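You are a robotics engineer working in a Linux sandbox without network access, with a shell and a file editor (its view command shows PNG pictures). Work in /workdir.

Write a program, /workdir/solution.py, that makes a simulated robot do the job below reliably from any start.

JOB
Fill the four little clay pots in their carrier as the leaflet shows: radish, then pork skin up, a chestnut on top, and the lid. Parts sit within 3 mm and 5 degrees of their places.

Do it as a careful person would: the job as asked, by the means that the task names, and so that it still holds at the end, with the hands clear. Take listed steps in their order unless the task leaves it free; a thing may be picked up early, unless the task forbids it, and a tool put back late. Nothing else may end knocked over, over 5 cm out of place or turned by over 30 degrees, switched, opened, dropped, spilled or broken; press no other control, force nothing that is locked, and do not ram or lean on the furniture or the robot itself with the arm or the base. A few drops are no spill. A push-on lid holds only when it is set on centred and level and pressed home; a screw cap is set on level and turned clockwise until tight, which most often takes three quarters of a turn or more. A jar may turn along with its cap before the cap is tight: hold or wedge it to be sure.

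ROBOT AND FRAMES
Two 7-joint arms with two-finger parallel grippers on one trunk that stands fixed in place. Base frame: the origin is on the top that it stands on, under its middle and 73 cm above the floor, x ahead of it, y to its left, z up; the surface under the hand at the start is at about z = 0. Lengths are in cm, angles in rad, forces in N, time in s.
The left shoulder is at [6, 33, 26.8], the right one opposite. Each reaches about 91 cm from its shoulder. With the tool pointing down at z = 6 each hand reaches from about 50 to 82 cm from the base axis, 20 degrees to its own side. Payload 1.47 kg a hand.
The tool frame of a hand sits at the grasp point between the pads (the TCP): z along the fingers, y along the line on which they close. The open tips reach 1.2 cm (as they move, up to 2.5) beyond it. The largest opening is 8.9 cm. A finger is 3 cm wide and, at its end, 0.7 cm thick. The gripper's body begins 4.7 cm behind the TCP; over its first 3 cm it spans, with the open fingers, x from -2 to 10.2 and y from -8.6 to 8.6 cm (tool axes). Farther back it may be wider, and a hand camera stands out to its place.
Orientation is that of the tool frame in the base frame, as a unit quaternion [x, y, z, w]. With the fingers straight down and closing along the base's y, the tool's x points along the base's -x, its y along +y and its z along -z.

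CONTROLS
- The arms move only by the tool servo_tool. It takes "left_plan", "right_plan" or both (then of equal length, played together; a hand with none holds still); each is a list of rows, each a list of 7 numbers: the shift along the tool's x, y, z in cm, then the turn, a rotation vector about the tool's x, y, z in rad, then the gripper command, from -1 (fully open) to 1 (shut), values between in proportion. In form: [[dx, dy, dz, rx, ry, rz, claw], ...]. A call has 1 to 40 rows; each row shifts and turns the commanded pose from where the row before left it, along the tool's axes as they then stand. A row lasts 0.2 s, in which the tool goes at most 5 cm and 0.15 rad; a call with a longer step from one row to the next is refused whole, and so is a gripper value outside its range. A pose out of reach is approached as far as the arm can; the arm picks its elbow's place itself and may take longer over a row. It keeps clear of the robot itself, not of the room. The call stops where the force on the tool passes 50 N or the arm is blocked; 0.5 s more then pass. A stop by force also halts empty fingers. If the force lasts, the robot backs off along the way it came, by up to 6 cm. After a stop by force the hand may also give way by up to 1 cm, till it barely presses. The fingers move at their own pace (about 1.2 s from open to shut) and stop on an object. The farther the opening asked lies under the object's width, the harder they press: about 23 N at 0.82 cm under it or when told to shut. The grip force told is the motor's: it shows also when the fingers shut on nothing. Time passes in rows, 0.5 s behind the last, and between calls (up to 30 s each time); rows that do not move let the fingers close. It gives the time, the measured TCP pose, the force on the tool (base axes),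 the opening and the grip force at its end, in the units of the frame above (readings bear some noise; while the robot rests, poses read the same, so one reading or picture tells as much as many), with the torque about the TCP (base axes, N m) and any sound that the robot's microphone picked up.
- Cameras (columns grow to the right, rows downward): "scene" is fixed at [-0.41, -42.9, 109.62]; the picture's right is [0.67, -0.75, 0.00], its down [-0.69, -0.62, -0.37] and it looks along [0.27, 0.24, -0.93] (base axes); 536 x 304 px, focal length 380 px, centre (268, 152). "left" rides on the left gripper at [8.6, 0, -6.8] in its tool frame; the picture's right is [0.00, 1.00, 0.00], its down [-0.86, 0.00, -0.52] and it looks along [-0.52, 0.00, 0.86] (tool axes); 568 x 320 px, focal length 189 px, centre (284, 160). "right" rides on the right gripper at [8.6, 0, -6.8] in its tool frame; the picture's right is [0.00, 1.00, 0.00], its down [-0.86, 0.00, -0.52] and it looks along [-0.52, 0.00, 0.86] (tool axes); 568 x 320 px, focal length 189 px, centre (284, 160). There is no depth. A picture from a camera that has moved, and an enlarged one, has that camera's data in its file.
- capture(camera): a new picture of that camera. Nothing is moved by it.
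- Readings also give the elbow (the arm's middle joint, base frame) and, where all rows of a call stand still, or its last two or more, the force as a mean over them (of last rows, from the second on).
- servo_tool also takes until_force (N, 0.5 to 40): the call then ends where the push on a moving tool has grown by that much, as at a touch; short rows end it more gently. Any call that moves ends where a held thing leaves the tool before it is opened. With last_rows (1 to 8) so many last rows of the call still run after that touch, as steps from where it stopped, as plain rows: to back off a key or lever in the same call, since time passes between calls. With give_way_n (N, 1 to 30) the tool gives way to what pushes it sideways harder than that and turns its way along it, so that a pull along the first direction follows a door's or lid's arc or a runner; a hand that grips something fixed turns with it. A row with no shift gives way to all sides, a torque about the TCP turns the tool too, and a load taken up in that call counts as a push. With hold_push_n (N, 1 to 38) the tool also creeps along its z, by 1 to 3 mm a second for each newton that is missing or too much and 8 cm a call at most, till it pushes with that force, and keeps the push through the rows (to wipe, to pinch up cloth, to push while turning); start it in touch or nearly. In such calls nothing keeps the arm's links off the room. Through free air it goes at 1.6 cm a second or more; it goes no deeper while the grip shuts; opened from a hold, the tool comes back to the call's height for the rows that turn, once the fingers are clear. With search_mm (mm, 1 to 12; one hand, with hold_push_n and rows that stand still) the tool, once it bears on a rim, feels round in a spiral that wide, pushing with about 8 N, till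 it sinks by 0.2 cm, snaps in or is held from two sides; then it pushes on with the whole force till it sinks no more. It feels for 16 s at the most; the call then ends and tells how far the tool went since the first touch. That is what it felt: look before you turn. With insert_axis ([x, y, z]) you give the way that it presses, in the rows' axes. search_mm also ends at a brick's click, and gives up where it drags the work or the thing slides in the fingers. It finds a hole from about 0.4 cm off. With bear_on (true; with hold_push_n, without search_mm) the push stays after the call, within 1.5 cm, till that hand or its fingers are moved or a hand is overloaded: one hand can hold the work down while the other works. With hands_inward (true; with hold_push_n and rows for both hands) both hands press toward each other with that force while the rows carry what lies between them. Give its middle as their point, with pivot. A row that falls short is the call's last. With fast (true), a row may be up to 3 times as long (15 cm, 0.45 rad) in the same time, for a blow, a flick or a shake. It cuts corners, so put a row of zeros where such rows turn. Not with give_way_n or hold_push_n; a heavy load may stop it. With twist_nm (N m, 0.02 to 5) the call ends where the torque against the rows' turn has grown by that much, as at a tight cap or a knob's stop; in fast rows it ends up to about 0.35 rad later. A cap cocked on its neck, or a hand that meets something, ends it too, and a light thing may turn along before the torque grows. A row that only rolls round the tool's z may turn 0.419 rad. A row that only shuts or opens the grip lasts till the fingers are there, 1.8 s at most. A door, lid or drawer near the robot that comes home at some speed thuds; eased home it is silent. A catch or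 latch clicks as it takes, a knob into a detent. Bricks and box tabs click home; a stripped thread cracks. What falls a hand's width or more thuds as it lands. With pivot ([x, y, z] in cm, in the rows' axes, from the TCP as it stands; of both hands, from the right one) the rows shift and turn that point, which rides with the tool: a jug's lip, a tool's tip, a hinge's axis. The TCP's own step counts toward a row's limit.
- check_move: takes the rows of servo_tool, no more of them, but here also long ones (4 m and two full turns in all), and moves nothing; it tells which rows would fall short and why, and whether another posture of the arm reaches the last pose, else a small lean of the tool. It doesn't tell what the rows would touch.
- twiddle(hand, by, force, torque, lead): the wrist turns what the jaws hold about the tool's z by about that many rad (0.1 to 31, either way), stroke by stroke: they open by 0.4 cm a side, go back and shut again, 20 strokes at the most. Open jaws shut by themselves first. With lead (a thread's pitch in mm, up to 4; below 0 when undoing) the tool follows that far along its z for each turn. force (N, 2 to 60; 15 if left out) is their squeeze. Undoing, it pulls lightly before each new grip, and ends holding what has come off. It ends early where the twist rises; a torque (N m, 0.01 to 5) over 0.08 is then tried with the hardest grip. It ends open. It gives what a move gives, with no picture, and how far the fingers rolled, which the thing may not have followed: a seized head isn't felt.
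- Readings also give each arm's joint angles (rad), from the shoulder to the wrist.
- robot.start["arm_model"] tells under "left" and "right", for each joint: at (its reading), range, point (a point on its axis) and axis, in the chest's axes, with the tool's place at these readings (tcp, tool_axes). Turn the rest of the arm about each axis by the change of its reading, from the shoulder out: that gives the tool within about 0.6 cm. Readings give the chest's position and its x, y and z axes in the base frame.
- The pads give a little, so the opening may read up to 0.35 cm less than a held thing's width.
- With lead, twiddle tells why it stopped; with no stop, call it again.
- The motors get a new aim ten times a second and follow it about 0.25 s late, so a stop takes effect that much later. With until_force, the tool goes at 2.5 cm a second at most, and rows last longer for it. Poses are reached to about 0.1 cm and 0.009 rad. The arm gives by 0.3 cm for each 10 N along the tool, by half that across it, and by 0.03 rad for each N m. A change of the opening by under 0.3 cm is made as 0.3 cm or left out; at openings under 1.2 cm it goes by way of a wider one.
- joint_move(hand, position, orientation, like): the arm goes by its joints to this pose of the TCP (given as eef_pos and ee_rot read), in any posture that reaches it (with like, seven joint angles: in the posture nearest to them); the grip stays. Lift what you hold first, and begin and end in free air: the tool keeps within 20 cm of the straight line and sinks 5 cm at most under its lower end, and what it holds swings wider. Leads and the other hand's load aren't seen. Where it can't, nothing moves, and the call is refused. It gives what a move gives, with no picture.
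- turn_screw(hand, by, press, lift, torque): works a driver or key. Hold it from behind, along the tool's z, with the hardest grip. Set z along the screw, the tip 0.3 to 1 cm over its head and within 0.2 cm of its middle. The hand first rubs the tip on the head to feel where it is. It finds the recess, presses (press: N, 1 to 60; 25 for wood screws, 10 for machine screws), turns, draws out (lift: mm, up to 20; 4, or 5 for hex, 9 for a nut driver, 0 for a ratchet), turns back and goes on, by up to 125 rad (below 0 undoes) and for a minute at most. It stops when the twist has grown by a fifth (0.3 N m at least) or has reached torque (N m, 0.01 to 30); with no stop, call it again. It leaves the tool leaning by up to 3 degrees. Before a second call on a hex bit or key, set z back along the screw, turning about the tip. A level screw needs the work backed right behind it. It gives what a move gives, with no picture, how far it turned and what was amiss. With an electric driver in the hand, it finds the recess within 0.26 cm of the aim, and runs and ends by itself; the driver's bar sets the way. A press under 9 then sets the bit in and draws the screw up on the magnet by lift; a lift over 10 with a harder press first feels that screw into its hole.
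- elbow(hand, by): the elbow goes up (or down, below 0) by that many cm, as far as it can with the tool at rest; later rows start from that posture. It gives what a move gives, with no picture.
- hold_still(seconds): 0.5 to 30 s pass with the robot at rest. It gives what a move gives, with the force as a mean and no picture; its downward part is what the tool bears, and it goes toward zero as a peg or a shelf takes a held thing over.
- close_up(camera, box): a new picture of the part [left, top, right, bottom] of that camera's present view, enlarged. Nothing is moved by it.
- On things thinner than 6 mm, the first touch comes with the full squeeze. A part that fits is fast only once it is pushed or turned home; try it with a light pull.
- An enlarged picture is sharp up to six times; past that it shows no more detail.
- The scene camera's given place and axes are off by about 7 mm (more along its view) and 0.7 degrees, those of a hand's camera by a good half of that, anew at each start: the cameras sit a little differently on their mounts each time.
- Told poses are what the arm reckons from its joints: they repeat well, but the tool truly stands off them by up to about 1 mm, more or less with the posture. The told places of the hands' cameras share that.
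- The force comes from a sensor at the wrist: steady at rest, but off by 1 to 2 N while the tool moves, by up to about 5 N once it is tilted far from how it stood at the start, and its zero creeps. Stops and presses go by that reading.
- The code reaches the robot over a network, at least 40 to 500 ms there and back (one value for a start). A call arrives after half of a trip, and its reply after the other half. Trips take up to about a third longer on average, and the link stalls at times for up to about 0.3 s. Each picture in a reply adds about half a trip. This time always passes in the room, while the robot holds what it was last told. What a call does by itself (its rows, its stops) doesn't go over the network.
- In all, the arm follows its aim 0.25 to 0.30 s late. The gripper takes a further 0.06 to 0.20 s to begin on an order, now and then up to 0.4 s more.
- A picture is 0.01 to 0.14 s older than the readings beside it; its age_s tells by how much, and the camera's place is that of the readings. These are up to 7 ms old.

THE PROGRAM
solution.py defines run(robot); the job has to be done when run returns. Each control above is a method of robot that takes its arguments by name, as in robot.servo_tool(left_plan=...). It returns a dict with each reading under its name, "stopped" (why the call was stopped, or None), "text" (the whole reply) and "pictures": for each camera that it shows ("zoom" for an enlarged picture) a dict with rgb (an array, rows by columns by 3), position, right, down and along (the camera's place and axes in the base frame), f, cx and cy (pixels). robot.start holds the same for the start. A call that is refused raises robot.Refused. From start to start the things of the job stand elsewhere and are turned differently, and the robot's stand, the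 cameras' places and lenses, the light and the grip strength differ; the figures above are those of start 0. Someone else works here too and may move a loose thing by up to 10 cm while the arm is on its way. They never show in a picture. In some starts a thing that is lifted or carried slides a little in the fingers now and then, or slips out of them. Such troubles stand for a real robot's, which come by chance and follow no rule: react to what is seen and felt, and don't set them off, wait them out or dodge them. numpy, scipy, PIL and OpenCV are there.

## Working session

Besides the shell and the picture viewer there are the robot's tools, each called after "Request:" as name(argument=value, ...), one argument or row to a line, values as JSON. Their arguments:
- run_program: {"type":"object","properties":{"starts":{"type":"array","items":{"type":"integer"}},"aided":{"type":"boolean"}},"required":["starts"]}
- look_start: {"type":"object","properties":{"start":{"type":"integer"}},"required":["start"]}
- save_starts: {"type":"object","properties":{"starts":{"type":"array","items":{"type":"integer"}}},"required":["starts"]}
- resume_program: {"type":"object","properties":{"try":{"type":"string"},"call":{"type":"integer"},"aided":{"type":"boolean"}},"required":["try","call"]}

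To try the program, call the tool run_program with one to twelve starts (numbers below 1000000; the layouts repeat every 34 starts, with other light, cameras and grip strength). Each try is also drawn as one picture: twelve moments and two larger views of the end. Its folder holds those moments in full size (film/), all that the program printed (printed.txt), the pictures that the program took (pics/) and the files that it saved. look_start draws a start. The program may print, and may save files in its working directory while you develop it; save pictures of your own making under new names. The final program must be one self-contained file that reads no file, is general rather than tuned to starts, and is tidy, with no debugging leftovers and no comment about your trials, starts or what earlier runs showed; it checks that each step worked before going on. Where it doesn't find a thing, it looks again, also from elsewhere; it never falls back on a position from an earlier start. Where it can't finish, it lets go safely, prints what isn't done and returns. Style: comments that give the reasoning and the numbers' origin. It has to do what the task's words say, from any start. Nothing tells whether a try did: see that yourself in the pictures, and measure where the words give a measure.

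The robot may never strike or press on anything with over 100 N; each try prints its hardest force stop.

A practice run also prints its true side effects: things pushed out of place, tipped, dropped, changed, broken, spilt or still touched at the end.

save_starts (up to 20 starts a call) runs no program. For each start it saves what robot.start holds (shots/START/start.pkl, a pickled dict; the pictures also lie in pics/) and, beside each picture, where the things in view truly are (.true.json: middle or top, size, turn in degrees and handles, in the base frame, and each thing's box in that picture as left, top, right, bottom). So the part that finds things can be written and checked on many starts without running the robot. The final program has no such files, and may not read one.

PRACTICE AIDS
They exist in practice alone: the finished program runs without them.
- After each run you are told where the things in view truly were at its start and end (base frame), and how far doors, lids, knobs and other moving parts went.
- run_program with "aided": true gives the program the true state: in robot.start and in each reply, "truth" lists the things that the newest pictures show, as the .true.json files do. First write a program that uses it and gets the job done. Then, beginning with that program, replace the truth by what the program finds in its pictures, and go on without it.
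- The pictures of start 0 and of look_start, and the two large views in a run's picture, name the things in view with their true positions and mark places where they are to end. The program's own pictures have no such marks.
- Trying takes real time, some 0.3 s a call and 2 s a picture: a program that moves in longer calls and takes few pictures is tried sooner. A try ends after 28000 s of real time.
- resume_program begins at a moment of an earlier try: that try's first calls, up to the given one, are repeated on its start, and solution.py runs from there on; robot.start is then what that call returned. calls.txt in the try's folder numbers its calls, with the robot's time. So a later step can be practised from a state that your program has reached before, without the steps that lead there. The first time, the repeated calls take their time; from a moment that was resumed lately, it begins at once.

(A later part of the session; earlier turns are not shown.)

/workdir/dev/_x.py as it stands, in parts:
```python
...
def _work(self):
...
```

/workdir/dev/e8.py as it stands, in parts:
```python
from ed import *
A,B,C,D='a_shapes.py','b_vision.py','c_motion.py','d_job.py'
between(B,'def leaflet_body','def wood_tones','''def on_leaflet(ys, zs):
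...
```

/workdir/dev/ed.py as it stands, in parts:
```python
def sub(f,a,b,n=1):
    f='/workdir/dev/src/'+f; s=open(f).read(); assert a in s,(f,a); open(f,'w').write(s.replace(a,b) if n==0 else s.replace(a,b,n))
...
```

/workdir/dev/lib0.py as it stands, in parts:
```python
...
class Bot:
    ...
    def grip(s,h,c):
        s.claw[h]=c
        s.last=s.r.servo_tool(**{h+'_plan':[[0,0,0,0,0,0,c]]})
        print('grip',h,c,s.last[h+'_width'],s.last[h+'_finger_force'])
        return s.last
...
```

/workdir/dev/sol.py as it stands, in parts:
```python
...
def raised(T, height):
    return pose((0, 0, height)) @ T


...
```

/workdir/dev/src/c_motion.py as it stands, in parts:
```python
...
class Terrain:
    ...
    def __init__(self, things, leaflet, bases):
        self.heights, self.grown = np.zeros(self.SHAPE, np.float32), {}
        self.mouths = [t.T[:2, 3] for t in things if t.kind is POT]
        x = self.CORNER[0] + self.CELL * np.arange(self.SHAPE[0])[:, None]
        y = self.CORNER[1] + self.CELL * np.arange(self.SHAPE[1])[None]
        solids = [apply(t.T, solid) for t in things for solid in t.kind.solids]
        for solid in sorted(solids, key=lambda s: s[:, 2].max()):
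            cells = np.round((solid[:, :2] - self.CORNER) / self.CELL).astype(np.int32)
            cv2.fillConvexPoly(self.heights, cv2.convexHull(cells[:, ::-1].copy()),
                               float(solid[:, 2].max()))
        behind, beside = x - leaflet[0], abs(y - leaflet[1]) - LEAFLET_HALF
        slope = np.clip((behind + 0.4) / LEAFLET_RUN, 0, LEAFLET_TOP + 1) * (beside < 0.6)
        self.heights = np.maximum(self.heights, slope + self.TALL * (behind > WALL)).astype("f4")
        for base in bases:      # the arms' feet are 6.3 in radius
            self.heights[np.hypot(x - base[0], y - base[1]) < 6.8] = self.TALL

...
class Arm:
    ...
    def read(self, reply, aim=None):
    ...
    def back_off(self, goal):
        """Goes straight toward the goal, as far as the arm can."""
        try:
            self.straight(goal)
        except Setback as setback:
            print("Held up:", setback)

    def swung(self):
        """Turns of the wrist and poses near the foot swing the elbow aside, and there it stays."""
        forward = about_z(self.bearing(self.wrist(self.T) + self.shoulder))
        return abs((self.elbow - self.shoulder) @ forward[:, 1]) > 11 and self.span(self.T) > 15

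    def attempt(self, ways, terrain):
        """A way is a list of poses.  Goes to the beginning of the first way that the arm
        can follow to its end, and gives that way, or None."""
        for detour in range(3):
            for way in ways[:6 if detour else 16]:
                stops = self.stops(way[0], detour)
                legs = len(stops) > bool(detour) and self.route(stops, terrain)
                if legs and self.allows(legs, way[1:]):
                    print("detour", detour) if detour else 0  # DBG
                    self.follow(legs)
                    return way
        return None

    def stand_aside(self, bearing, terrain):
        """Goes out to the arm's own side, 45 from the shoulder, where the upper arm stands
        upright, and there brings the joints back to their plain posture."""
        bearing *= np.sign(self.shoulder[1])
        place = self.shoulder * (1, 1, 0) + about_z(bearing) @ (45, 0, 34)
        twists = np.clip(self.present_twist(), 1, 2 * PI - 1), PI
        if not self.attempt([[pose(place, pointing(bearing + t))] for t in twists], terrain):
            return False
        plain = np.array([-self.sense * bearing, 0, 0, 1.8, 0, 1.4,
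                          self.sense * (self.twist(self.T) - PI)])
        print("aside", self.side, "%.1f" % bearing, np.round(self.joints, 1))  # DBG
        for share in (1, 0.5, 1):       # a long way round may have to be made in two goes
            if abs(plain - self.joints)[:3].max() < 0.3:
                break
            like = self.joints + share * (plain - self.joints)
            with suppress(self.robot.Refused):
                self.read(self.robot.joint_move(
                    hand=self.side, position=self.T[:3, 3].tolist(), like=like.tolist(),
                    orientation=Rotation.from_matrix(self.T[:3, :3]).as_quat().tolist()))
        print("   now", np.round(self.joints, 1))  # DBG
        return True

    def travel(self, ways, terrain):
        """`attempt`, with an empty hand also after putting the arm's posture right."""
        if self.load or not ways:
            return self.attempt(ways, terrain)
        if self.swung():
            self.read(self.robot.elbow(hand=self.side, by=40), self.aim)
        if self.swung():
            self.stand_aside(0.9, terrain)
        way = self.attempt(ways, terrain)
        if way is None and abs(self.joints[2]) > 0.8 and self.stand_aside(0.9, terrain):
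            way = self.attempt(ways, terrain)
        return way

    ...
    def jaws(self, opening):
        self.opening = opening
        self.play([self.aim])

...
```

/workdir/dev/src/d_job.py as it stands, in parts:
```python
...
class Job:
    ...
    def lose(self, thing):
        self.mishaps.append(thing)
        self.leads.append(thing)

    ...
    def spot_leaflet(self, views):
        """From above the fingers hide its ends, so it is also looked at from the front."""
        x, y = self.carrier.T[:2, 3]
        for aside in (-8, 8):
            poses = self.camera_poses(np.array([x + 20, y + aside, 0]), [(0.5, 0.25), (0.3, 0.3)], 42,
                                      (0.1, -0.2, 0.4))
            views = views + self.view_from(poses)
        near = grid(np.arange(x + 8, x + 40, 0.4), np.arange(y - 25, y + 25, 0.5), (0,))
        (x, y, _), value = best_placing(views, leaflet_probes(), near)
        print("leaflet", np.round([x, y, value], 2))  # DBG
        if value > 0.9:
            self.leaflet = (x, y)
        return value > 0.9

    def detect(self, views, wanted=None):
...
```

```bash
cd /workdir/dev; sed -n 451,900p src/d_job.py
```

```text
        taken = arm.grasp(grip)
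        print("gripped", kind.name, arm.width, arm.pinch, "at", np.round(arm.T[:3, 3], 2))  # DBG
        load = Thing(kind, inverse(arm.T) @ thing.T, thing.score)
        across = apply(load.T, kind.solids[0])[:, 1]
        load.T[1, 3] -= (across.min() + across.max()) / 2       # the jaws centre it
        if not (taken and self.sees_load(load)):
            arm.jaws(grip.opening)
            arm.back_off(hover)
            raise Setback(f"the fingers did not get hold of the {kind.name}")
        self.loose.remove(thing)
        self.leads = [lead for lead in self.leads if lead is not thing]
        arm.load, self.origin = load, arm.aim

    def sees_load(self, load):
        """Whether the part sits between the pads as it should."""
        arm = self.arm
        guess = Thing(load.kind, arm.T @ load.T)
        view = arm.snap(guess.middle, 4.5 if load.kind in FOOD else 6)
        seen = fit(guess, [view], [view.free], (0.5, 0.03, 0.5, 0.01, 0.15, 0.05),
                   (0.3, 0.2, 0.12, 0.1), arm.T[:3, :3])
        print("held", load.kind.name, np.round((seen.middle - guess.middle) @ arm.T[:3, :3], 2), "score %.2f" % seen.score)  # DBG
        return seen.score > 0.2 and norm(seen.middle - guess.middle) < 0.7

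    # ---- setting it down

    def put(self, recess):
        arm, kind = self.arm, self.arm.load.kind
        stack, target = self.stacks[recess], self.target(kind, recess)
        top = max([CARRIER.height] + [t.T[2, 3] + t.kind.height for t in stack])
        ways = []
        for T in cheapest_first(self.set_downs(arm.load, target, self.terrain(stack), arm.present_twist())):
            tips = apply(T, hand_skin(round(arm.grip.width, 1)))[:, 2].min()
            # Round a radish the fingers get only 0.8 into the pot, so it drops the rest, flat.
            end = raised(T, top - 0.7 - tips) if kind is RADISH else T
            ways.append([raised(T, top + GAP - kind.seat), end,
                         raised(T, max(top, kind.seat + kind.height) + 1 - tips)])
        way = arm.travel(ways, self.terrain())
        if way is None:
            raise OutOfReach(f"found no way to bring the {kind.name} to its place")
        hover, end, clear = way
        if (kind, recess) not in self.alarms and not self.carrier_stays([arm.snap()]):
            self.alarms.add((kind, recess))
            self.doubt = True
            raise Setback("the carrier is not where it was")
        # Food is let go 1 mm up, so as not to shove what it lies on; clay goes on till it bears.
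        touched = arm.feel(raised(end, 0.1), 0.25, 3) if kind in FOOD else arm.feel(raised(end, -0.5), 0.12, 3)
        print("touch", touched, np.round(arm.T[:3, 3] - end[:3, 3], 2))  # DBG
        if arm.T[2, 3] > end[2, 3] + 1.0:
            # Round food it may be the fingers that bear on the pot.  Clay has slid in the grip
            # and stands on something: it is safer let go than lifted again.
            self.doubt = True
            if kind in FOOD:
                arm.straight(hover)
            else:
                arm.lost, arm.load = arm.carried(), None
            raise Setback(f"the {kind.name} met something on its way down")
        arm.load = None
        self.register(Thing(kind, target))
        arm.jaws(arm.grip.release)
        arm.back_off(clear)

    def put_back(self):
        """Sets the load down where it came from, or, failing that, right below."""
        arm = self.arm
        origin, self.origin = self.origin, None
        if origin is not None and arm.travel([[raised(origin, 2.5), origin]], self.terrain()):
            arm.feel(raised(origin, -0.3), 0.15, 3)
        else:
            foot = apply(arm.T @ arm.load.T, arm.load.kind.points)[:, 2].min()
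            arm.feel(raised(arm.aim, -foot - 0.3), 0.2, 3)
        thing, arm.load = arm.carried(), None
        self.register(thing)
        self.mishaps.append(thing)
        arm.jaws(arm.grip.release)

    def register(self, thing):
        """Notes a part that has been let go: in its place if it is near one, else as loose."""
        for recess in self.waiting(thing.kind):
            if apart(thing.T, self.target(thing.kind, recess)) < 1.5:
                self.stacks[recess].append(thing)
                return self.unchecked.append(recess)
        self.loose.append(thing)

    def after_slip(self):
        """The part may have fallen into its place, or have jolted what was near."""
        arm = self.arm
        lost, arm.lost = arm.lost, None
        near = [i for i in range(4) if apart(lost.T, self.target(POT, i)) < 9]
        self.measured -= set(itertools.product(self.arms, near))
        self.unchecked += [i for i in near if self.stacks[i] and i not in self.unchecked]
        below = [i for i in self.waiting(lost.kind) if apart(lost.T, self.target(POT, i)) < 5]
        if below:
            self.stacks[below[0]].append(Thing(lost.kind, self.target(lost.kind, below[0])))
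            self.unchecked = below + [i for i in self.unchecked if i not in below]
            self.mishaps.append(lost)
        else:
            self.lose(lost)
        arm.jaws(arm.grip.release)      # shut fingers could hook a pot's wall
        arm.back_off(raised(arm.aim, 7))

    # ---- a part that has gone astray

    def look_round(self, point, radius):
        """Enlarged pictures from above and from three sides."""
        arm, distance = self.arm, 14 + radius / 2
        views = self.view_from(self.camera_poses(point, FROM_ABOVE, distance), point, radius)
        for twist in (1.1, PI, 2 * PI - 1.1)[::1 if arm.present_twist() < PI else -1]:
            headings = arm.bearing(point) + twist + np.array([0, 0.4, -0.4])
            views += self.view_from(self.camera_poses(point, ASLANT, distance, headings), point, radius)
        if len(views) < 2:
            raise OutOfReach("found no way to look round a lost part")
        return views

    def search(self, lead):
        """The part as it lies now, in whatever attitude, if it is near where it was last seen."""
        kind, known = lead.kind, [t for t in self.loose if apart(t.T, lead.T) > 1.5]
        self.loose = list(known)
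        self.detect(self.wide_view(lead.middle, 28), kind)
        news = [t for t in self.loose if apart(t.T, lead.T) < 18
                and not any(old.kind is t.kind and apart(old.T, t.T) < 2 for old in known)]
        self.loose = [t for t in self.loose if t not in news]       # they may be bits of it
        hints = sorted((t for t in news if t.kind is kind), key=lambda t: -t.score)[:2]
        terrain = self.terrain()
        for hint, spread in [(t, 3) for t in hints] + [(lead, 7)]:
            point = hint.middle
            point[2] = terrain.under(point, 2.0).clip(0, 7) + kind.middle[2]
            views = self.look_round(point, spread + kind.radius)
            masks = [view.free.copy() for view in views]
            for (view, free), other in itertools.product(zip(views, masks), self.loose):
                view.paint(free, apply(other.T, other.kind.points), 0.4)
            guesses = candidates(kind, point, spread, views, masks, terrain)
            thing = locate_toppled(guesses, views, self.things())
            print("search", show(hint), show(thing), thing.extent)  # DBG
            if thing.score > kind.sure - 0.2:
                views += self.look(thing, ASLANT, FROM_ABOVE)
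                thing = locate_toppled([thing] + guesses[:4], views, self.things())
                print("closer", show(thing), thing.extent)  # DBG
            if thing.score > kind.sure - 0.08:
                self.loose = [t for t in self.loose if norm(t.middle - thing.middle) > kind.radius]
                return thing
        return None

    def grabs(self, thing):
        """A grip and its ways to take a thing however it lies, such that it can be stood up."""
        arm, kind, terrain, found = self.arm, thing.kind, self.terrain([thing]), []
        chance = np.random.default_rng(len(self.duds))      # after a failure, another way comes first
        for grip in kind.grips:
            # Near the top, leaning pads only reach a thing with their lower part.
            for yaw, pitch, aside, deeper in itertools.product(
                    grip.yaws, np.radians(range(-180, 180, 10)), (0, 0.8, -0.8), (0, 0.7)):
                hold = grip.hold(yaw, pitch, aside, deeper)
                T = thing.T @ hold
                if T[2, 2] > -0.45 or abs(T[2, 1]) > 0.6 or not self.room(T, grip.opening, terrain):
                    continue
                room = min(self.room(T @ pose((0, 0, -back)), grip.opening, terrain) for back in (0, 3, 7))
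                if room:
                    tilt_left = abs(pitch - np.clip(pitch, *LEANS))
                    cost = 4 * tilt_left + 0.5 * abs(pitch) + np.arccos(-T[2, 2]) + 2 * abs(T[2, 1]) \
                        + abs(aside) - deeper + 0.3 / room + arm.strain(T)
                    found.append((cost + chance.random() * self.failures(thing), (grip, hold)))
        sound = (entry for entry in cheapest_first(found) if goes_round(kind, *entry))
        sound = list(itertools.islice(sound, 40))
        if not sound:
            raise OutOfReach(f"the fingers find no room round the {kind.name}")
        best = sound[0][0]
        return best, [[thing.T @ hold @ pose((0, 0, -7)), thing.T @ hold]
                      for grip, hold in sound if grip is best]

    def bare_spots(self, thing):
        """Places near a thing where the pictures show nothing but the top, 7 cm all round."""
        arm, (x, y) = self.arm, self.carrier.T[:2, 3]
        places = grid(np.arange(16, self.leaflet[0] - 12, 2), np.arange(y - 40, y + 40, 2), (0,))
        terrain = self.terrain([thing])
        places = places[terrain.under(places, 6.0) == 0]
        # The arm leans its hand best about 40 from the shoulder.
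        costs = norm(places - thing.T[:3, 3]) + 2 * abs(norm((places - arm.shoulder)[:, :2]) - 38) \
            + 5 * terrain.under(places, 11.0).clip(0, 8)
        places = places[np.argsort(costs)]
        discs = places[:, None] + np.vstack([ring(radius, 0, 16) for radius in (1, 2.5, 4, 5.5, 7)])
        bare, seen = np.zeros((2, len(places)), bool)
        for _ in range(3):
            for view in self.wide_view(places[np.argmin(seen)], 30):
                pixels = view.project(discs)
                tone = norm(sample(view.tones, pixels) * TONE_WEIGHTS * (1, 1, 0.3))
                bare |= ((tone < 0.2) & view.sees(pixels)).mean(1) > 0.95
                seen |= view.sees(pixels).all(1)
            if bare.any():
                return places[bare][:12]
        raise OutOfReach("found no bare place on the top")

    def set_aside(self, thing):
        """Sets a part on the bare top, as nearly upright as the hand can lean.  It falls onto
        its foot from there; one that lay upside down has to be taken a second time."""
        arm, kind = self.arm, thing.kind
        grip, ways = self.grabs(thing)
        spots = self.bare_spots(thing)
        self.pick(thing, grip, ways)
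        up = arm.load.T[:3, 2]
        wanted, terrain, found = np.arctan2(-up[0], -up[2]), self.terrain(), []
        print("aside", show(thing), "pitch %.2f" % wanted, spots[0])  # DBG
        for (rank, spot), heading, share in itertools.product(enumerate(spots), HEADINGS[::2], (1, 0.7)):
            R = pointing(heading, share * np.clip(wanted, *LEANS))
            T = pose(spot - R @ arm.load.middle, R)
            T = raised(T, -apply(T, arm.cloud())[:, 2].min())
            way = [raised(T, 3), raised(T, 0.1), raised(T, 0.5) @ pose((0, 0, -7))]
            if all(self.room(stop, grip.opening, terrain) > 0.2 for stop in way):
                cost = 0.3 * abs(arm.twist(T) - arm.present_twist()) + arm.strain(way[2]) \
                    + 0.1 * rank + 8 * (1 - share) * abs(wanted)
                found.append((cost, way))
        way = arm.travel(cheapest_first(found), terrain)
        if way is None:
            raise OutOfReach(f"found no way to set the {kind.name} down")
        arm.feel(way[1], 0.2, 3)
        thing, arm.load = arm.carried(), None
        self.loose.append(thing)
        self.lose(thing)
        arm.jaws(grip.opening)
        arm.back_off(way[2])

    def retrieve(self):
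        """Finds a lost part, and sees to it that it stands upright where it can be taken."""
        thing = self.search(self.leads[-1])
        self.leads.pop()
        if thing is None:
            return
        self.loose.append(thing)
        if tilt_of(thing.T) < 0.12 and thing.T[2, 3] < CARRIER.height + 0.3:
            thing.T = pose(thing.T[:3, 3], about_z(yaw_of(thing.T)))
            return
        self.lose(thing)        # till it is in the hand
        try:
            self.set_aside(thing)
        except Setback:
            self.duds.append(thing)
            raise

    # ---- checking and correcting

    def measure_pot(self, recess, views):
        old = self.stacks[recess][0]
        pot = fit(old, views, self.masks(views, old), (1, 1, 0.1, 0.004, 0.004, 0.1))
        print("pot", show(old), show(pot))  # DBG
        if pot.score < 0.5:
            self.doubt = True
            raise Setback("a pot is not where it was")
        old.T = pot.T
        self.measured.add((self.arm.side, recess))

    def look_into(self, recess):
        views = self.look(Thing(POT, raised(self.stacks[recess][0].T, 2)), FROM_ABOVE, spare=0)
        self.measure_pot(recess, views)
        return views

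    def inspect(self, recess):
        """The top part of a stack as it really lies, whether it is seated, and the pictures."""
        guess = self.stacks[recess][-1]
        kind = guess.kind
        if kind in FOOD:
            views = self.look_into(recess)
            thing = refit(guess, views, self.masks(views, guess), (1, 1, 1.5, 0.004, 0.004, 0.3))
            print("raw", show(thing))  # DBG
            # One picture tells the distance badly: go along the line of sight to the known height.
            sight = apply(thing.T, (0, 0, kind.height)) - views[0].camera[:3, 3]
            thing.T[:3, 3] += sight * (kind.seat - thing.T[2, 3]) / sight[2]
            thing.score *= looks_red(thing, views[0]) == (kind is PORK)     # or it is what lies below
        else:
            views = self.look(guess, ASLANT, FROM_ABOVE)
            thing = refit(guess, views, self.masks(views, guess), ANY_WAY)
        level = tilt_of(thing.T) < TURN_LIMIT and abs(thing.T[2, 3] - kind.seat) < 0.25
        return thing, level, views

    def drag(self, thing, target):
        """Open fingers cannot get round radish or pork in the pot, but shut ones can push on
        its top with 4 N and slide it along."""
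        arm, kind = self.arm, thing.kind
        terrain = self.terrain()
        tip = apply(thing.T, (0, 0, kind.height + 2.45))
        poses = [pose(tip, pointing(heading)) for heading in np.r_[heading_of(arm.aim), HEADINGS]]
        poses = [T for T in poses if abs(arm.twist(T) - PI) < PI - 0.6 and not arm.cramp(T)]
        arm.opening = 0
        way = arm.travel([[raised(T, 11.5 - tip[2]), T] for T in poses], terrain)
        if way is None:
            raise OutOfReach(f"found no way to push the {kind.name}")
        hover, contact = way
        arm.jaws(0)
        if not arm.feel(raised(contact, 0.5), 0.5, 3) and arm.feel(raised(contact, -0.4), 0.08, 2):
            start, shift = arm.aim, (target - thing.T)[:3, 3] * (1, 1, 0)
            shift *= 1 + 0.09 / max(norm(shift), 0.15)      # arm and pads give by about 1 mm
            angle = wrap(yaw_of(target) - yaw_of(thing.T), kind.period) if kind.period else 0
            shares = np.clip(np.arange(-2, 9) / 6, 0, 1)     # at rest first, till the push is there
            arm.play([pose(start[:3, 3] + s * shift, about_z(s * angle) @ start[:3, :3])
                      for s in shares], hold_push_n=4)
        arm.back_off(raised(arm.aim, hover[2, 3] - arm.aim[2, 3]))

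    def settle(self, recess):
        """Measures the top part of a stack, and accepts it or corrects it."""
        stack = self.stacks[recess]
        thing, level, views = self.inspect(recess)
        kind = thing.kind
        if thing.score < kind.sure - 0.1:
            print("missing", show(thing))  # DBG
            self.unchecked.remove(recess)
            self.lose(stack.pop())
            raise Setback(f"the {kind.name} is not in its place")
        stack[-1] = thing
        target = self.target(kind, recess)
        homes = [self.target(POT, recess), stack[0].T][kind is LID:]
        shift = max(apart(thing.T, home) for home in homes)
        angle = abs(wrap(yaw_of(thing.T) - yaw_of(target), kind.period)) if kind.period else 0
        good = level and shift < SHIFT_LIMIT + 0.1 * (kind is LID) and angle < TURN_LIMIT
        print("placed", show(thing), "shift %.2f yaw %.1f" % (shift, np.degrees(angle)), "" if good else "CORRECT")  # DBG
        if good or self.corrections[kind, recess] >= 4:
            if not good:
                print(f"A {kind.name} stays {shift:.2f} cm and {np.degrees(angle):.1f} degrees off.")
            self.unchecked.remove(recess)
            self.measured.add((self.arm.side, recess))
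            return
        self.corrections[kind, recess] += 1
        if kind in (RADISH, PORK):
            return self.drag(thing, target)
        self.unchecked.remove(recess)
        self.loose.append(stack.pop())
        try:
            self.pick(thing, kind.grips[0], self.grasps(thing, recess, views))
        except Setback:
            self.loose.remove(thing)
            self.register(thing)
            raise
        self.put(recess)

    # ---- the whole

    def place(self, kind):
        guess = self.find_part(kind)
        # The farthest recess first, so that nothing has to be carried past finished work.
        recess = max(self.waiting(kind), key=lambda i: apart(self.target(kind, i), guess.T))
        if kind is not POT and (self.arm.side, recess) not in self.measured:
            self.look_into(recess)
        try:
            thing, views = self.examine(guess)
            ways = self.grasps(thing, recess, views)
            if self.failures(thing) > bool(ways):
                return self.set_aside(thing)
            self.pick(thing, kind.grips[0], ways)
        except Setback:
            self.duds.append(guess)
            raise
        self.put(recess)

    def take_handy_arm(self):
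        """Pots and radish lie to the left, the rest to the right."""
        self.take_arm("left" if (self.kind in (POT, RADISH)) != self.swap_arms else "right")

    def step(self):
        """Does the most urgent thing.  False when there is nothing left to do."""
        fresh = [arm for arm in self.arms.values() if arm.saw_carrier is None]
        if self.arm.lost:
            self.after_slip()
        elif self.arm.load:
            self.put_back()
        elif self.leaflet is None:
            self.find_station()
        elif self.doubt:
            self.check_carrier()
        elif fresh:
            self.take_arm(fresh[0].side)
            self.calibrate()
        elif self.leads:
            self.take_handy_arm()
            self.retrieve()
        elif self.unchecked:
            self.take_handy_arm()
            self.settle(self.unchecked[0])
        elif self.next_kind():
            self.kind = self.next_kind()
            print("==", self.kind.name, self.robot.n, self.robot.time)  # DBG
            self.take_handy_arm()
            self.place(self.kind)
        else:
            return False
        return True

    def progress(self):
        return sum(map(len, self.stacks)) - len(self.unchecked)

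    def work(self):
        """Goes on till all is done, or till 30 steps have been taken with no part gained."""
        best, steps = 0, 0
        while steps < 30:
            try:
                if not self.step():
                    return
            except (Setback, self.robot.Refused) as setback:
                print("SETBACK", self.robot.n, end=" ")  # DBG
                print("Trying again:", setback)
                self.swap_arms ^= isinstance(setback, OutOfReach)
            steps += 1
            if self.progress() > best:
                best, steps, self.swap_arms = self.progress(), 0, False

    def leave(self):
        """Sets down what is still held and takes the hand away."""
        for action in (self.put_back, self.put_back, self.park):
            try:
                if self.arm.load or action == self.park:
                    action()
            except (Setback, self.robot.Refused) as setback:
                print("Held up:", setback)

    def report(self):
        for level, kind in enumerate(STEPS):
            missing = sum(len(stack) - (i in self.unchecked) <= level for i, stack in enumerate(self.stacks))
            if missing:
                print(f"Not done: {missing} of the 4 places still lack their {kind.name}.")
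        if self.progress() == 4 * len(STEPS):
            print("All four pots are filled and lidded.")
        print("done", [len(s) for s in self.stacks], "time", self.robot.time)  # DBG


def run(robot):
    job = Job(robot)
    try:
        job.work()
    finally:
        job.leave()
        job.report()
```

```bash
cd /workdir/dev; sed -n 95,178p src/b_vision.py; cat topple.py; cat drops.py; cat debug.py; cat sum.sh ed.py
```

```text
                continue
            elif thing.kind is CARRIER or norm(other.middle - eye) < norm(thing.middle - eye):
                for solid in other.kind.solids:
                    self.paint(mask, apply(other.T, solid), 0.1)
        return mask


# ---------------------------------------------------------------- rough matching

COMPASS = ring(1, 0, 12)[:, :2]
# Shadows change the lightness far more than the hue, so lightness counts for little.
TONE_WEIGHTS = np.float32([1.0, 0.8, 0.3])


def match(kind, R, places, view, free=None):
    """For each place: how well the shape, turned by R (one for all, or one each), fits a patch
    of its own colour with a rim of another (0 to 1), and which share of its outline is in sight."""
    body = kind.solids[0]
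    body = body[::4] if len(body) > 60 else body
    pixels = view.project(places[:, None] + body @ np.swapaxes(R, -1, -2))
    corners = np.take_along_axis(pixels, (pixels @ COMPASS.T).argmax(1)[..., None], 1)
    rim = np.concatenate([corners, (corners + np.roll(corners, 1, 1)) / 2], 1)
    middle = rim.mean(1, keepdims=True)
    out = rim - middle
    gap = np.maximum(1.6, 0.3 * view.scale(places))[:, None, None]
    step = gap * out / (norm(out)[..., None] + 1e-6)
    inner, outer = rim - step, rim + step
    seen = view.sees(inner, free) & view.sees(outer, free)
    colour = view.colours[kind.colour]
    change = norm((sample(view.tones, inner) - sample(view.tones, outer)) * TONE_WEIGHTS)
    own = (sample(colour, inner) + sample(colour, middle + 0.45 * out)) / 2
    value = own * (1 - np.exp(-(change / 0.22) ** 2))
    return (value * seen).sum(1) / np.maximum(seen.sum(1), 1), seen.mean(1)


def match_views(kind, R, places, views, masks=None):
    """`match` over several views, each weighted by how much of the thing it shows."""
    total, weight = np.zeros(len(places)), np.zeros(len(places))
    for view, free in zip(views, masks or [None] * len(views)):
        value, seen = match(kind, R, places, view, free)
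        share = seen * (seen > 0.3)
        total, weight = total + value * share, weight + share
    return total / np.maximum(weight, 0.6), weight


def best_placing(views, probes, candidates):
    """The (x, y, yaw) at which probe points show what they should.
    A probe is (points, function from a view to an image, weight)."""
    c, s = np.cos(candidates[:, 2:]), np.sin(candidates[:, 2:])
    total = np.zeros(len(candidates))
    for points, image_of, weight in probes:
        x, y, z = points.T
        world = np.stack([candidates[:, :1] + c * x - s * y, candidates[:, 1:2] + s * x + c * y,
                          z + 0 * c], -1).astype(np.float32)
        values, count = 0, 0
        for view in views:
            pixels = view.project(world)
            seen = view.sees(pixels)
            values = values + (sample(image_of(view), pixels) * seen).sum(1)
            count = count + seen.sum(1)
        # What is out of sight counts against a candidate.
        enough = np.maximum(count, 0.7 * len(points))
        total += weight * (values + (weight < 0) * (enough - count)) / enough
    return candidates[total.argmax()], total.max()


# ---------------------------------------------------------------- fine fitting

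def outline(kind, T, view, free, spacing=0.35):
    """Points of the shape (own frame) on its visible edges, and their outward pixel normals."""
    bodies = list(kind.solids) + list(kind.marks)
    shown = [view.project(apply(T, body)).astype(np.float32) for body in bodies]
    hulls = [cv2.convexHull(pixels, returnPoints=False)[:, 0] for pixels in shown]
    scale = view.scale(apply(T, kind.middle))
    found = []
    for i, (body, pixels, a) in enumerate(zip(bodies, shown, hulls)):
        b = np.roll(a, -1)
        sides = pixels[b] - pixels[a]
        ends = np.r_[0, np.cumsum(norm(sides))]
        count = int(np.clip(ends[-1] / scale / spacing, 54, 96))
        at = (np.arange(count) + 0.5) * ends[-1] / count
        k = np.clip(np.searchsorted(ends, at) - 1, 0, len(a) - 1)
        share = ((at - ends[k]) / np.maximum(norm(sides[k]), 1e-6))[:, None]
        spots = pixels[a[k]] + share * sides[k]


# dev only: topple parts on purpose, then let the recovery run
def _truth(job, kind, near):
    name = dict(pot='little clay pot', radish='radish round', pork='braised pork square', chestnut='glazed chestnut', lid='little clay lid')[kind.name]
    T = [x for x in (job.robot.last.get('truth') or []) if x['name'] == name]
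    x = min(T, key=lambda x: norm(np.array(x['centre'])[:2] - near[:2]), default=None)
    return x and (x['centre'], x['yaw'], x['tilt'])
def _work(self):
    while self.leaflet is None or any(a.saw_carrier is None for a in self.arms.values()):
        try: self.step()
        except Setback as e: print('SETBACK', e)
    rng = np.random.default_rng(int(self.carrier.T[0, 3] * 100))
    for kind, pitch, lean in _TESTS:
        self.kind = kind; self.swap_arms = False; self.leads = []; self.duds = []; self.mishaps = []
        try:
            self.take_handy_arm(); arm = self.arm
            thing, views = self.examine(self.find_part(kind)); grip = kind.grips[0]; terrain = self.terrain([thing])
            spots = self.bare_spots(thing)
            ways = [thing.T @ grip.hold(y, pitch, 0, -0.3 * (kind in FOOD and pitch > 0)) for y in grip.yaws]
            ways = [[raised(T, 6), T] for T in ways if self.room(T, grip.opening, terrain)]
            ways.sort(key=lambda w: abs(arm.twist(w[0]) - PI))
            self.pick(thing, grip, ways); ways = []; terrain = self.terrain()
            for spot in spots[::3]:
                for h in HEADINGS[::2]:
                    R = pointing(h, -lean); T = pose(spot - R @ arm.load.middle, R)
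                    T = raised(T, terrain.overlap(T, arm.cloud(), 0.8, RIM) + 0.3)
                    if arm.reaches(T) and not arm.cramp(T) and T[2, 3] < 12: ways.append([T])
            ways.sort(key=lambda w: w[0][2, 3] + 0.3 * abs(arm.twist(w[0]) - arm.present_twist()))
            if not arm.travel(ways, terrain): print('no drop way')
            print('DROP', kind.name, pitch, lean, self.robot.n, np.round(arm.carried().middle, 1))
            arm.jaws(grip.opening)
        except Setback as e: print('SETBACK', self.robot.n, e)
        for i in range(9):
            if not (self.arm.lost or self.arm.load or self.leads): break
            try: self.step()
            except (Setback, self.robot.Refused) as e:
                print('SETBACK', self.robot.n, e); self.swap_arms ^= isinstance(e, OutOfReach)
        print('closer END', self.robot.n, len(self.leads))
        self.loose = [t for t in self.loose if not (t.kind is kind and tilt_of(t.T) > 0.12)]
Job.work = _work
_lt = locate_toppled
def locate_toppled(guesses, views, others):
    t = _lt(guesses, views, others)
    if len(guesses) < 6: print('closer truth', _truth(_JOB[0], t.kind, t.middle), np.round(t.middle, 1))
    return t


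# dev only: my own test drops, to get toppled parts
_put = Job.put
_DONE = Counter()
def _put2(self, recess):
    arm = self.arm; kind = arm.load.kind
    rng = np.random.default_rng(int(abs(self.carrier.T[0, 3]) * 1000) + self.robot.n)
    _DONE[kind] += 1
    mode = _PLAN.get((kind.name, _DONE[kind]))
    if mode:
        target = self.target(kind, recess); terrain = self.terrain(); ways = []
        out = (target - self.carrier.T)[:3, 3] * (1, 1, 0); out = about_z(rng.uniform(-0.8, 0.8)) @ out / norm(out)
        if mode == 'rim':
            d = rng.uniform(*dict(pot=(2, 6), lid=(2, 5)).get(kind.name, (3.7, 4.6)))
            for h in np.r_[heading_of(arm.aim), HEADINGS]:
                R = about_z(h - heading_of(arm.aim)) @ arm.aim[:3, :3]
                T = pose(target[:3, 3] + d * out - R @ arm.load.T[:3, 3], R)
                T = raised(T, terrain.overlap(T, arm.cloud(), 0.8, RIM) + GAP)
                if arm.reaches(T): ways.append([T])
        else:
            spot = self.bare_spots(arm.carried())[0] if False else self.origin[:3, 3] * (1, 1, 0)
            for h in HEADINGS[::2]:
                T = pose(spot, pointing(h, -mode)); T = pose(spot - T[:3, :3] @ arm.load.middle, T[:3, :3])
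                T = raised(T, terrain.overlap(T, arm.cloud(), 0.8, RIM) + 1.0)
                if arm.reaches(T) and not arm.cramp(T): ways.append([T])
            ways.sort(key=lambda w: abs(arm.twist(w[0]) - arm.present_twist()))
        if arm.travel(ways, terrain):
            print('DROP', kind.name, mode, self.robot.n, np.round(arm.carried().middle, 1))
            arm.jaws(arm.grip.opening)
    return _put(self, recess)
Job.put = _put2


# ================= dev only
import pickle as _pk, time as _time
_LOG = []; _REAL = {}; _TRUTH = {}
_snap = Arm.snap
class _Spy:
    def __init__(s, r): s._r = r; s.start = r.start; s.Refused = r.Refused; s.n = 0; s.last = None; s.time = 0
    def __getattr__(s, name):
        f = getattr(s._r, name)
        def call(**kw):
            s.n += 1; t0 = _time.time(); r = f(**kw); _REAL[name] = _REAL.get(name, 0) + _time.time() - t0; s.last = r; s.time = r.get('time_s', s.time)
            if name == 'check_move' and 'every row is in reach' not in r['text']: print('   CHECK', s.n, r['text'][:260].replace('\n', ' '))
            if name == 'servo_tool' and ('ound' in r['text']): print('   SOUND', s.n, [l for l in r['text'].split('\n') if 'ound' in l])
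            return r
        return call
def _snap2(self, point=None, radius=None):
    v = _snap(self, point, radius); r = self.robot.last
    pic = list(r['pictures'].values())[0]
    v.n = self.robot.n; print('   pic', v.n, 'elbow', np.round(self.elbow)) if self.elbow[2] < 42 else 0; v.truth = r.get('truth')
    _LOG.append(dict(n=v.n, side=self.side, pic={k: pic[k] for k in pic if k != 'rgb'}, T=self.T, width=self.width, mount=self.mount, wood=self.wood,
                     point=point, truth=v.truth, things=[(t.kind.name, t.T.copy(), t.score) for t in _JOB[0].things()],
                     load=self.load and (self.load.kind.name, self.load.T), leaflet=_JOB[0].leaflet, stacks=[len(s) for s in _JOB[0].stacks]))
    return v
Arm.snap = _snap2
_JOB = []
_init = Job.__init__
def _init2(self, robot):
    _init(self, robot); _JOB[:] = [self]
Job.__init__ = _init2
def show(t): return '%s(%.2f,%.2f,%.2f|%.0f t%.0f s%.2f)' % (t.kind.name, *t.T[:3, 3], np.degrees(yaw_of(t.T)), np.degrees(tilt_of(t.T)), t.score)
_run = run
def run(robot):
    t0 = _time.time()
    import sys, io
    out = sys.stdout; buf = open('log.txt', 'w'); sys.stdout = buf
    try: _run(_Spy(robot))
    except Exception:
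        import traceback; traceback.print_exc(file=buf)
    finally:
        buf.write('real %s cpu %.0f\n' % ({k: round(v) for k, v in _REAL.items()}, _time.process_time()))
        sys.stdout = out; buf.close(); _pk.dump(_LOG, open('log.pkl', 'wb'))
        L = open('log.txt').read().strip().split('\n')
        print(L[-2][:150], '| real %.0f s' % (_time.time() - t0))
def _freeze(job):
    ids = {}
    def enc(x):
        if isinstance(x, Thing): return ('T', ids.setdefault(id(x), len(ids)), x.kind.name, x.T.tolist(), float(x.score))
        if isinstance(x, Kind): return ('K', x.name)
        if isinstance(x, Grip): return None
        if isinstance(x, Arm): return ('A', x.side)
        if isinstance(x, np.ndarray): return ('N', x.tolist())
        if isinstance(x, np.generic): return x.item()
        if isinstance(x, Counter): return ('C', [(enc(k), v) for k, v in x.items()])
        if isinstance(x, dict): return ('D', [(k, enc(v)) for k, v in x.items() if k not in ('robot', 'arms')])
        if isinstance(x, (list, tuple, set)): return (type(x).__name__, [enc(v) for v in x])
        return x
    return enc(dict(job=job.__dict__, left=job.arms['left'].__dict__, right=job.arms['right'].__dict__))
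_STATES = {}
_step = Job.step
def _step2(self):
    _STATES[self.robot.n] = _freeze(self); _pk.dump(_STATES, open('states.pkl', 'wb'))
    return _step(self)
Job.step = _step2
#!/bin/bash
# sum.sh RUN : the notable lines of each start
for d in $(ls -d /workdir/runs/$(printf %03d $1)_start* | sort -t t -k3 -n); do echo "--- $(basename $d) $(grep -c CHECK $d/log.txt) checks | $(grep '^done' $d/log.txt)"; grep -E "DROP|search|closer|aside [a-z]*\(|SETBACK|CORRECT|slip at|missing|Held up|Error|ALARM|SOUND|Not done" $d/log.txt | cut -c1-130 | head -${2:-8}; done
def sub(f,a,b,n=1):
    f='/workdir/dev/src/'+f; s=open(f).read(); assert a in s,(f,a); open(f,'w').write(s.replace(a,b) if n==0 else s.replace(a,b,n))
def between(f,a,b,new):
    f='/workdir/dev/src/'+f; s=open(f).read(); i=s.index(a); j=s.index(b,i) if b else len(s); open(f,'w').write(s[:i]+new+s[j:])
```

```bash
cd /workdir/dev; cat > e9.py <<'EOF'
from ed import *
sub('d_job.py','''        if value > 0.9:
            self.leaflet = (x, y)
        return value > 0.9
''','''        found = value > 1.55    # the true place scores 2 or more, its best rival 1.5
        if found:
            self.leaflet = (x, y)
        return found
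''')
sub('c_motion.py','(beside < 0.6)','(beside < 1.5)')
sub('c_motion.py','''            if abs(plain - self.joints)[:3].max() < 0.3:
''','''            if abs(plain - self.joints)[:3].max() < 0.3 and not self.flipped():
''')
sub('c_motion.py','''    def attempt(self, ways, terrain):
''','''    def flipped(self):
        """A strong lean can leave the wrist bent the other way, where it has far less range."""
        return abs(self.joints[4]) > 1.6 or self.joints[5] < 0

    def attempt(self, ways, terrain):
''')
sub('c_motion.py','''        if self.swung():
            self.stand_aside(0.9, terrain)
''','''        if self.swung() or self.flipped():
            self.stand_aside(0.9, terrain)
''')
EOF
PYTHONPATH=. python3 e9.py
python3 - <<'EOF'
s=open('/workdir/dev/topple.py').read()
s=s.replace("def _work(self):\n","def _work(self):\n    self.waiting = lambda kind: [0, 1, 2, 3]\n    self.register = lambda thing: self.loose.append(thing)\n    def _slip():\n        arm = self.arm; lost, arm.lost = arm.lost, None; self.lose(lost); arm.jaws(arm.grip.release); arm.back_off(raised(arm.aim, 7))\n    self.after_slip = _slip\n")
open('/workdir/dev/topple.py','w').write(s)
EOF
cat topple.py > _x.py; echo "_TESTS=[(POT,0,1.25),(RADISH,0,1.35),(PORK,0,1.15),(PORK,0.5,1.4),(CHESTNUT,0.3,1.35),(CHESTNUT,0,1.2),(LID,0.55,1.35)]" >> _x.py; ./build.sh dev _x.py; cat layouts.txt | head -40; ls ../runs | tail -5
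```

```text
0 L [38.75, -5.57, 30.79] R [6.85, -73.05, 27.07] cam [ -0. -43. 110.] 379.7 188.6 188.6 (320, 568, 3)
     bamboo carrier (30.2,-19.1,1|-93) {(21.2, 21.2, 2.0)}
     braised pork squ (49,-22.6,1.8|-86) (49,-29.2,1.8|-96) (49,-35.8,1.8|-88) {(3.4, 3.4, 2.6)}
     glazed chestnut (26.3,-60.3,1.4|-95) (32.2,-60.9,1.4|-45) (38.2,-61.3,1.4|5) {(2.9, 2.8, 1.9)}
     little clay lid (27.1,-36.8,1.9|-88) (16.8,-37.2,1.9|-93) (39.1,-36.1,1.9|-89) {(8.0, 8.0, 3.7)}
     little clay pot (18.1,0.3,3.1|-44) (13.6,15.4,3.1|54) (37.3,0.1,3.1|10) {(9.4, 7.9, 6.2)}
     radish round (48,13.3,1.3|-90) (48,6.1,1.3|-90) (48,-1.1,1.3|-90) {(4.2, 4.2, 1.5)}
1 L [50.46, 2.04, 34.1] R [45.6, -45.01, 24.15] cam [ -30. -150.   98.] 417.6 188.6 188.6 (320, 568, 3)
     bamboo carrier (28.2,-9.5,1|-93) {(21.2, 21.2, 2.0)}
     braised pork squ (47.2,-11.1,1.8|-85) (47.3,-17.7,1.8|-95) (47.4,-24.3,1.8|-87) {(3.4, 3.4, 2.6)}
     glazed chestnut (23.9,-53.5,1.4|-91) (29.8,-53.7,1.4|-41) (35.8,-53.7,1.4|9) {(2.9, 2.8, 1.9)}
     little clay lid (20.6,-27.7,1.9|-87) (25.2,-40,1.9|-11) (36.9,-27,1.9|-87) {(8.0, 8.0, 3.7)}
     little clay pot (24.6,23.6,3.1|-164) (37.2,9.3,3.1|-1) (37.3,20,3.1|11) {(9.4, 7.9, 6.2)}
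     radish round (48,23.3,1.3|-90) (48,16.1,1.3|-90) (48,8.9,1.3|-90) {(4.2, 4.2, 1.5)}
2 L [45.53, -8.32, 29.77] R [36.05, -49.45, 35.02] cam [ -42. -118.   85.] 417.6 188.6 188.6 (320, 568, 3)
     bamboo carrier (30.8,-21,1|-95) {(21.2, 21.2, 2.0)}
     braised pork squ (49.3,-19.6,1.8|-86) (49.3,-26.2,1.8|-96) (49.3,-32.8,1.8|-88) {(3.4, 3.4, 2.6)}
     glazed chestnut (25.9,-59.6,1.4|-90) (31.9,-59.7,1.4|-40) (37.8,-59.6,1.4|10) {(2.9, 2.8, 1.9)}
     little clay lid (21.5,-41.3,1.9|-95) (34.8,-69.2,1.9|-16) (36.5,-38.4,1.9|-89) {(8.0, 8.0, 3.7)}
     little clay pot (18.8,-1.4,3.1|20) (12.5,16.5,3.1|138) (33.6,-2.3,3.1|-6) {(9.4, 7.9, 6.2)}
     radish round (48,13.3,1.3|-90) (48,6.1,1.3|-90) (48,-1.1,1.3|-90) {(4.2, 4.2, 1.5)}
3 L [39.05, -3.09, 30.36] R [32.19, -49.65, 30.99] cam [-12.  23.  92.] 333.0 188.6 188.6 (320, 568, 3)
     bamboo carrier (28.7,-21,1|-86) {(21.2, 21.2, 2.0)}
     braised pork squ (48.3,-20.7,1.8|-89) (47.9,-27.3,1.8|-99) (47.5,-33.9,1.8|-91) {(3.4, 3.4, 2.6)}
     glazed chestnut (23.4,-62.6,1.4|-91) (29.3,-62.8,1.4|-41) (35.3,-62.8,1.4|9) {(2.9, 2.8, 1.9)}
     little clay lid (31.3,-50.5,1.9|106) (33.3,-38.5,1.9|-80) {(8.0, 8.0, 3.7)}
     little clay pot (23.3,-1,3.1|14) (15.7,14.3,3.1|75) (36.2,-1.9,3.1|-6) (35,12.1,3.1|6) {(9.4, 7.9, 6.2)}
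     radish round (48,13.3,1.3|-90) (48,6.1,1.3|-90) (48,-1.1,1.3|-90) {(4.2, 4.2, 1.5)}
4 L [46.28, -0.28, 34.54] R [43.46, -47.03, 25.08] cam [ -17. -110.   88.] 417.6 188.6 188.6 (320, 568, 3)
     bamboo carrier (31.1,-9.8,1|-89) {(21.2, 21.2, 2.0)}
     braised pork squ (48.6,-10.4,1.8|-90) (48.2,-16.9,1.8|-100) (47.7,-23.5,1.8|-92) {(3.4, 3.4, 2.6)}
     glazed chestnut (28.6,-54.5,1.4|-89) (34.6,-54.5,1.4|-39) (40.5,-54.3,1.4|11) {(2.9, 2.8, 1.9)}
     little clay lid (17.9,-32.8,1.9|-84) (29.1,-42,1.9|-94) (34.9,-26.7,1.9|-83) {(8.0, 8.0, 3.7)}
     little clay pot (21.9,8,3.1|-12) (35,13.7,3.1|-6) (34.8,27.6,3.1|145) {(9.4, 7.9, 6.2)}
     radish round (48,23.3,1.3|-90) (48,16.1,1.3|-90) (48,8.9,1.3|-90) {(4.2, 4.2, 1.5)}
5 L [45.92, -5.76, 25.25] R [6.85, -73.02, 32.09] cam [-10.  -2.  78.] 195.0 188.6 188.6 (320, 568, 3)
     bamboo carrier (23.8,-14.5,1|-84) {(21.2, 21.2, 2.0)}
     braised pork squ (43.8,-16.1,1.8|-87) (43.6,-22.7,1.8|-97) (43.4,-29.3,1.8|-89) {(3.4, 3.4, 2.6)}
     glazed chestnut (20.4,-57.5,1.4|-98) (26.3,-58.4,1.4|-48) (32.2,-59.1,1.4|2) {(2.9, 2.8, 1.9)}
     little clay lid (20.1,-33.9,1.9|-76) (19.5,-47.4,1.9|-94) (33.8,-32.5,1.9|-95) {(8.0, 8.0, 3.7)}
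035_start30
035_start9
036_start16
036_start30
036_start31
```

Request:
run_program(
  starts=[27,16,31],
  aided=true,
)

```text
start 27: the program ran to its end; ended at 10 s after 5 calls; force stops 0; side effects: none; picture: runs/037_start27/film.png
truly, at the start (base frame, cm): bamboo carrier middle [25.6, -4.2, 1.0], turned -91.0 degrees; little clay pot middle [13.5, 12.6, 3.1], turned -6.0 degrees; radish round middle [43.0, 28.3, 1.3], turned -90.0 degrees; braised pork square middle [44.3, -4.6, 1.8], turned -86.0 degrees; glazed chestnut middle [20.9, -44.6, 1.4], turned -90.0 degrees; little clay pot middle [17.4, 24.2, 3.1], turned -88.0 degrees; radish round middle [43.0, 21.1, 1.3], turned -90.0 degrees; braised pork square middle [44.3, -11.2, 1.8], turned -96.0 degrees; glazed chestnut middle [26.9, -44.7, 1.4], turned -40.0 degrees; little clay lid middle [3.0, -44.3, 1.9], turned 155.0 degrees; little clay pot middle [29.5, 13.3, 3.1], turned -5.0 degrees; radish round middle [43.0, 13.9, 1.3], turned -90.0 degrees; braised pork square middle [44.3, -17.8, 1.8], turned -88.0 degrees; glazed chestnut middle [32.9, -44.6, 1.4], turned 10.0 degrees; little clay lid middle [33.0, -32.2, 1.9], turned -104.0 degrees; little clay pot middle [31.8, 27.2, 3.1], turned -2.0 degrees
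truly, at the end (base frame, cm): bamboo carrier middle [25.6, -4.2, 1.0], turned -91.0 degrees; radish round middle [43.0, 28.3, 1.3], turned -90.0 degrees; braised pork square middle [44.3, -4.6, 1.8], turned -86.0 degrees; glazed chestnut middle [20.9, -44.6, 1.4], turned -90.0 degrees; little clay pot middle [17.4, 24.2, 3.1], turned -88.0 degrees; radish round middle [43.0, 21.1, 1.3], turned -90.0 degrees; braised pork square middle [44.3, -11.2, 1.8], turned -96.0 degrees; glazed chestnut middle [26.9, -44.7, 1.4], turned -40.0 degrees; little clay lid middle [3.0, -44.3, 1.9], turned 155.0 degrees; little clay pot middle [29.5, 13.3, 3.1], turned -5.0 degrees; radish round middle [43.0, 13.9, 1.3], turned -90.0 degrees; braised pork square middle [44.3, -17.8, 1.8], turned -88.0 degrees; glazed chestnut middle [32.9, -44.6, 1.4], turned 10.0 degrees; little clay lid middle [33.0, -32.2, 1.9], turned -104.0 degrees; little clay pot middle [31.8, 27.2, 3.1], turned -2.0 degrees; radish round middle [43.0, 6.7, 1.3], turned -90.0 degrees
AttributeError: Can't get local object '_work.<locals>.<lambda>' | real 7 s

start 16: the program ran to its end; ended at 9 s after 5 calls; force stops 0; side effects: none; picture: runs/037_start16/film.png
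truly, at the start (base frame, cm): bamboo carrier middle [31.0, -21.1, 1.0], turned -90.0 degrees; little clay pot middle [15.0, -2.3, 3.1], turned -31.0 degrees; radish round middle [48.0, 13.3, 1.3], turned -90.0 degrees; braised pork square middle [49.1, -19.3, 1.8], turned -86.0 degrees; glazed chestnut middle [31.7, -60.6, 1.4], turned -102.0 degrees; little clay lid middle [22.2, -40.9, 1.9], turned -130.0 degrees; little clay pot middle [8.3, 11.0, 3.1], turned 85.0 degrees; radish round middle [48.0, 6.1, 1.3], turned -90.0 degrees; braised pork square middle [49.1, -25.9, 1.8], turned -96.0 degrees; glazed chestnut middle [37.5, -61.9, 1.4], turned -52.0 degrees; little clay lid middle [20.2, -54.0, 1.9], turned -2.0 degrees; little clay pot middle [32.4, -0.8, 3.1], turned -4.0 degrees; radish round middle [48.0, -1.1, 1.3], turned -90.0 degrees; braised pork square middle [49.2, -32.5, 1.8], turned -88.0 degrees; glazed chestnut middle [43.3, -63.0, 1.4], turned -2.0 degrees; little clay lid middle [34.3, -37.9, 1.9], turned -90.0 degrees
truly, at the end (base frame, cm): bamboo carrier middle [31.0, -21.1, 1.0], turned -90.0 degrees; little clay pot middle [15.0, -2.3, 3.1], turned -31.0 degrees; radish round middle [48.0, 13.3, 1.3], turned -90.0 degrees; braised pork square middle [49.1, -19.3, 1.8], turned -86.0 degrees; glazed chestnut middle [31.7, -60.6, 1.4], turned -102.0 degrees; little clay lid middle [22.2, -40.9, 1.9], turned -130.0 degrees; little clay pot middle [8.3, 11.0, 3.1], turned 85.0 degrees; radish round middle [48.0, 6.1, 1.3], turned -90.0 degrees; braised pork square middle [49.1, -25.9, 1.8], turned -96.0 degrees; glazed chestnut middle [37.5, -61.9, 1.4], turned -52.0 degrees; little clay lid middle [20.2, -54.0, 1.9], turned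 -2.0 degrees; little clay pot middle [32.4, -0.8, 3.1], turned -4.0 degrees; radish round middle [48.0, -1.1, 1.3], turned -90.0 degrees; braised pork square middle [49.2, -32.5, 1.8], turned -88.0 degrees; glazed chestnut middle [43.3, -63.0, 1.4], turned -2.0 degrees; little clay lid middle [34.3, -37.9, 1.9], turned -90.0 degrees
AttributeError: Can't get local object '_work.<locals>.<lambda>' | real 6 s

start 31: the program ran to its end; ended at 8 s after 5 calls; force stops 0; side effects: none; picture: runs/037_start31/film.png
truly, at the start (base frame, cm): bamboo carrier middle [30.5, -19.7, 1.0], turned -89.0 degrees; radish round middle [48.0, 13.3, 1.3], turned -90.0 degrees; braised pork square middle [48.3, -19.3, 1.8], turned -86.0 degrees; glazed chestnut middle [19.4, -64.9, 1.4], turned -80.0 degrees; little clay lid middle [21.4, -38.3, 1.9], turned -82.0 degrees; little clay pot middle [13.8, 16.2, 3.1], turned 19.0 degrees; radish round middle [48.0, 6.1, 1.3], turned -90.0 degrees; braised pork square middle [48.4, -25.9, 1.8], turned -96.0 degrees; glazed chestnut middle [25.2, -63.9, 1.4], turned -30.0 degrees; little clay lid middle [32.9, -51.1, 1.9], turned -97.0 degrees; little clay pot middle [36.6, -1.0, 3.1], turned 7.0 degrees; radish round middle [48.0, -1.1, 1.3], turned -90.0 degrees; braised pork square middle [48.4, -32.5, 1.8], turned -88.0 degrees; glazed chestnut middle [31.1, -62.7, 1.4], turned 20.0 degrees; little clay lid middle [36.1, -38.7, 1.9], turned -93.0 degrees; little clay pot middle [37.4, 13.7, 3.1], turned 7.0 degrees
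truly, at the end (base frame, cm): bamboo carrier middle [30.5, -19.7, 1.0], turned -89.0 degrees; radish round middle [48.0, 13.3, 1.3], turned -90.0 degrees; braised pork square middle [48.3, -19.3, 1.8], turned -86.0 degrees; glazed chestnut middle [19.4, -64.9, 1.4], turned -80.0 degrees; little clay lid middle [21.4, -38.3, 1.9], turned -82.0 degrees; little clay pot middle [13.8, 16.2, 3.1], turned 19.0 degrees; radish round middle [48.0, 6.1, 1.3], turned -90.0 degrees; braised pork square middle [48.4, -25.9, 1.8], turned -96.0 degrees; glazed chestnut middle [25.2, -63.9, 1.4], turned -30.0 degrees; little clay lid middle [32.9, -51.1, 1.9], turned -97.0 degrees; little clay pot middle [36.6, -1.0, 3.1], turned 7.0 degrees; radish round middle [48.0, -1.1, 1.3], turned -90.0 degrees; braised pork square middle [48.4, -32.5, 1.8], turned -88.0 degrees; glazed chestnut middle [31.1, -62.7, 1.4], turned 20.0 degrees; little clay lid middle [36.1, -38.7, 1.9], turned -93.0 degrees; little clay pot middle [37.4, 13.7, 3.1], turned 7.0 degrees
AttributeError: Can't get local object '_work.<locals>.<lambda>' | real 6 s
```

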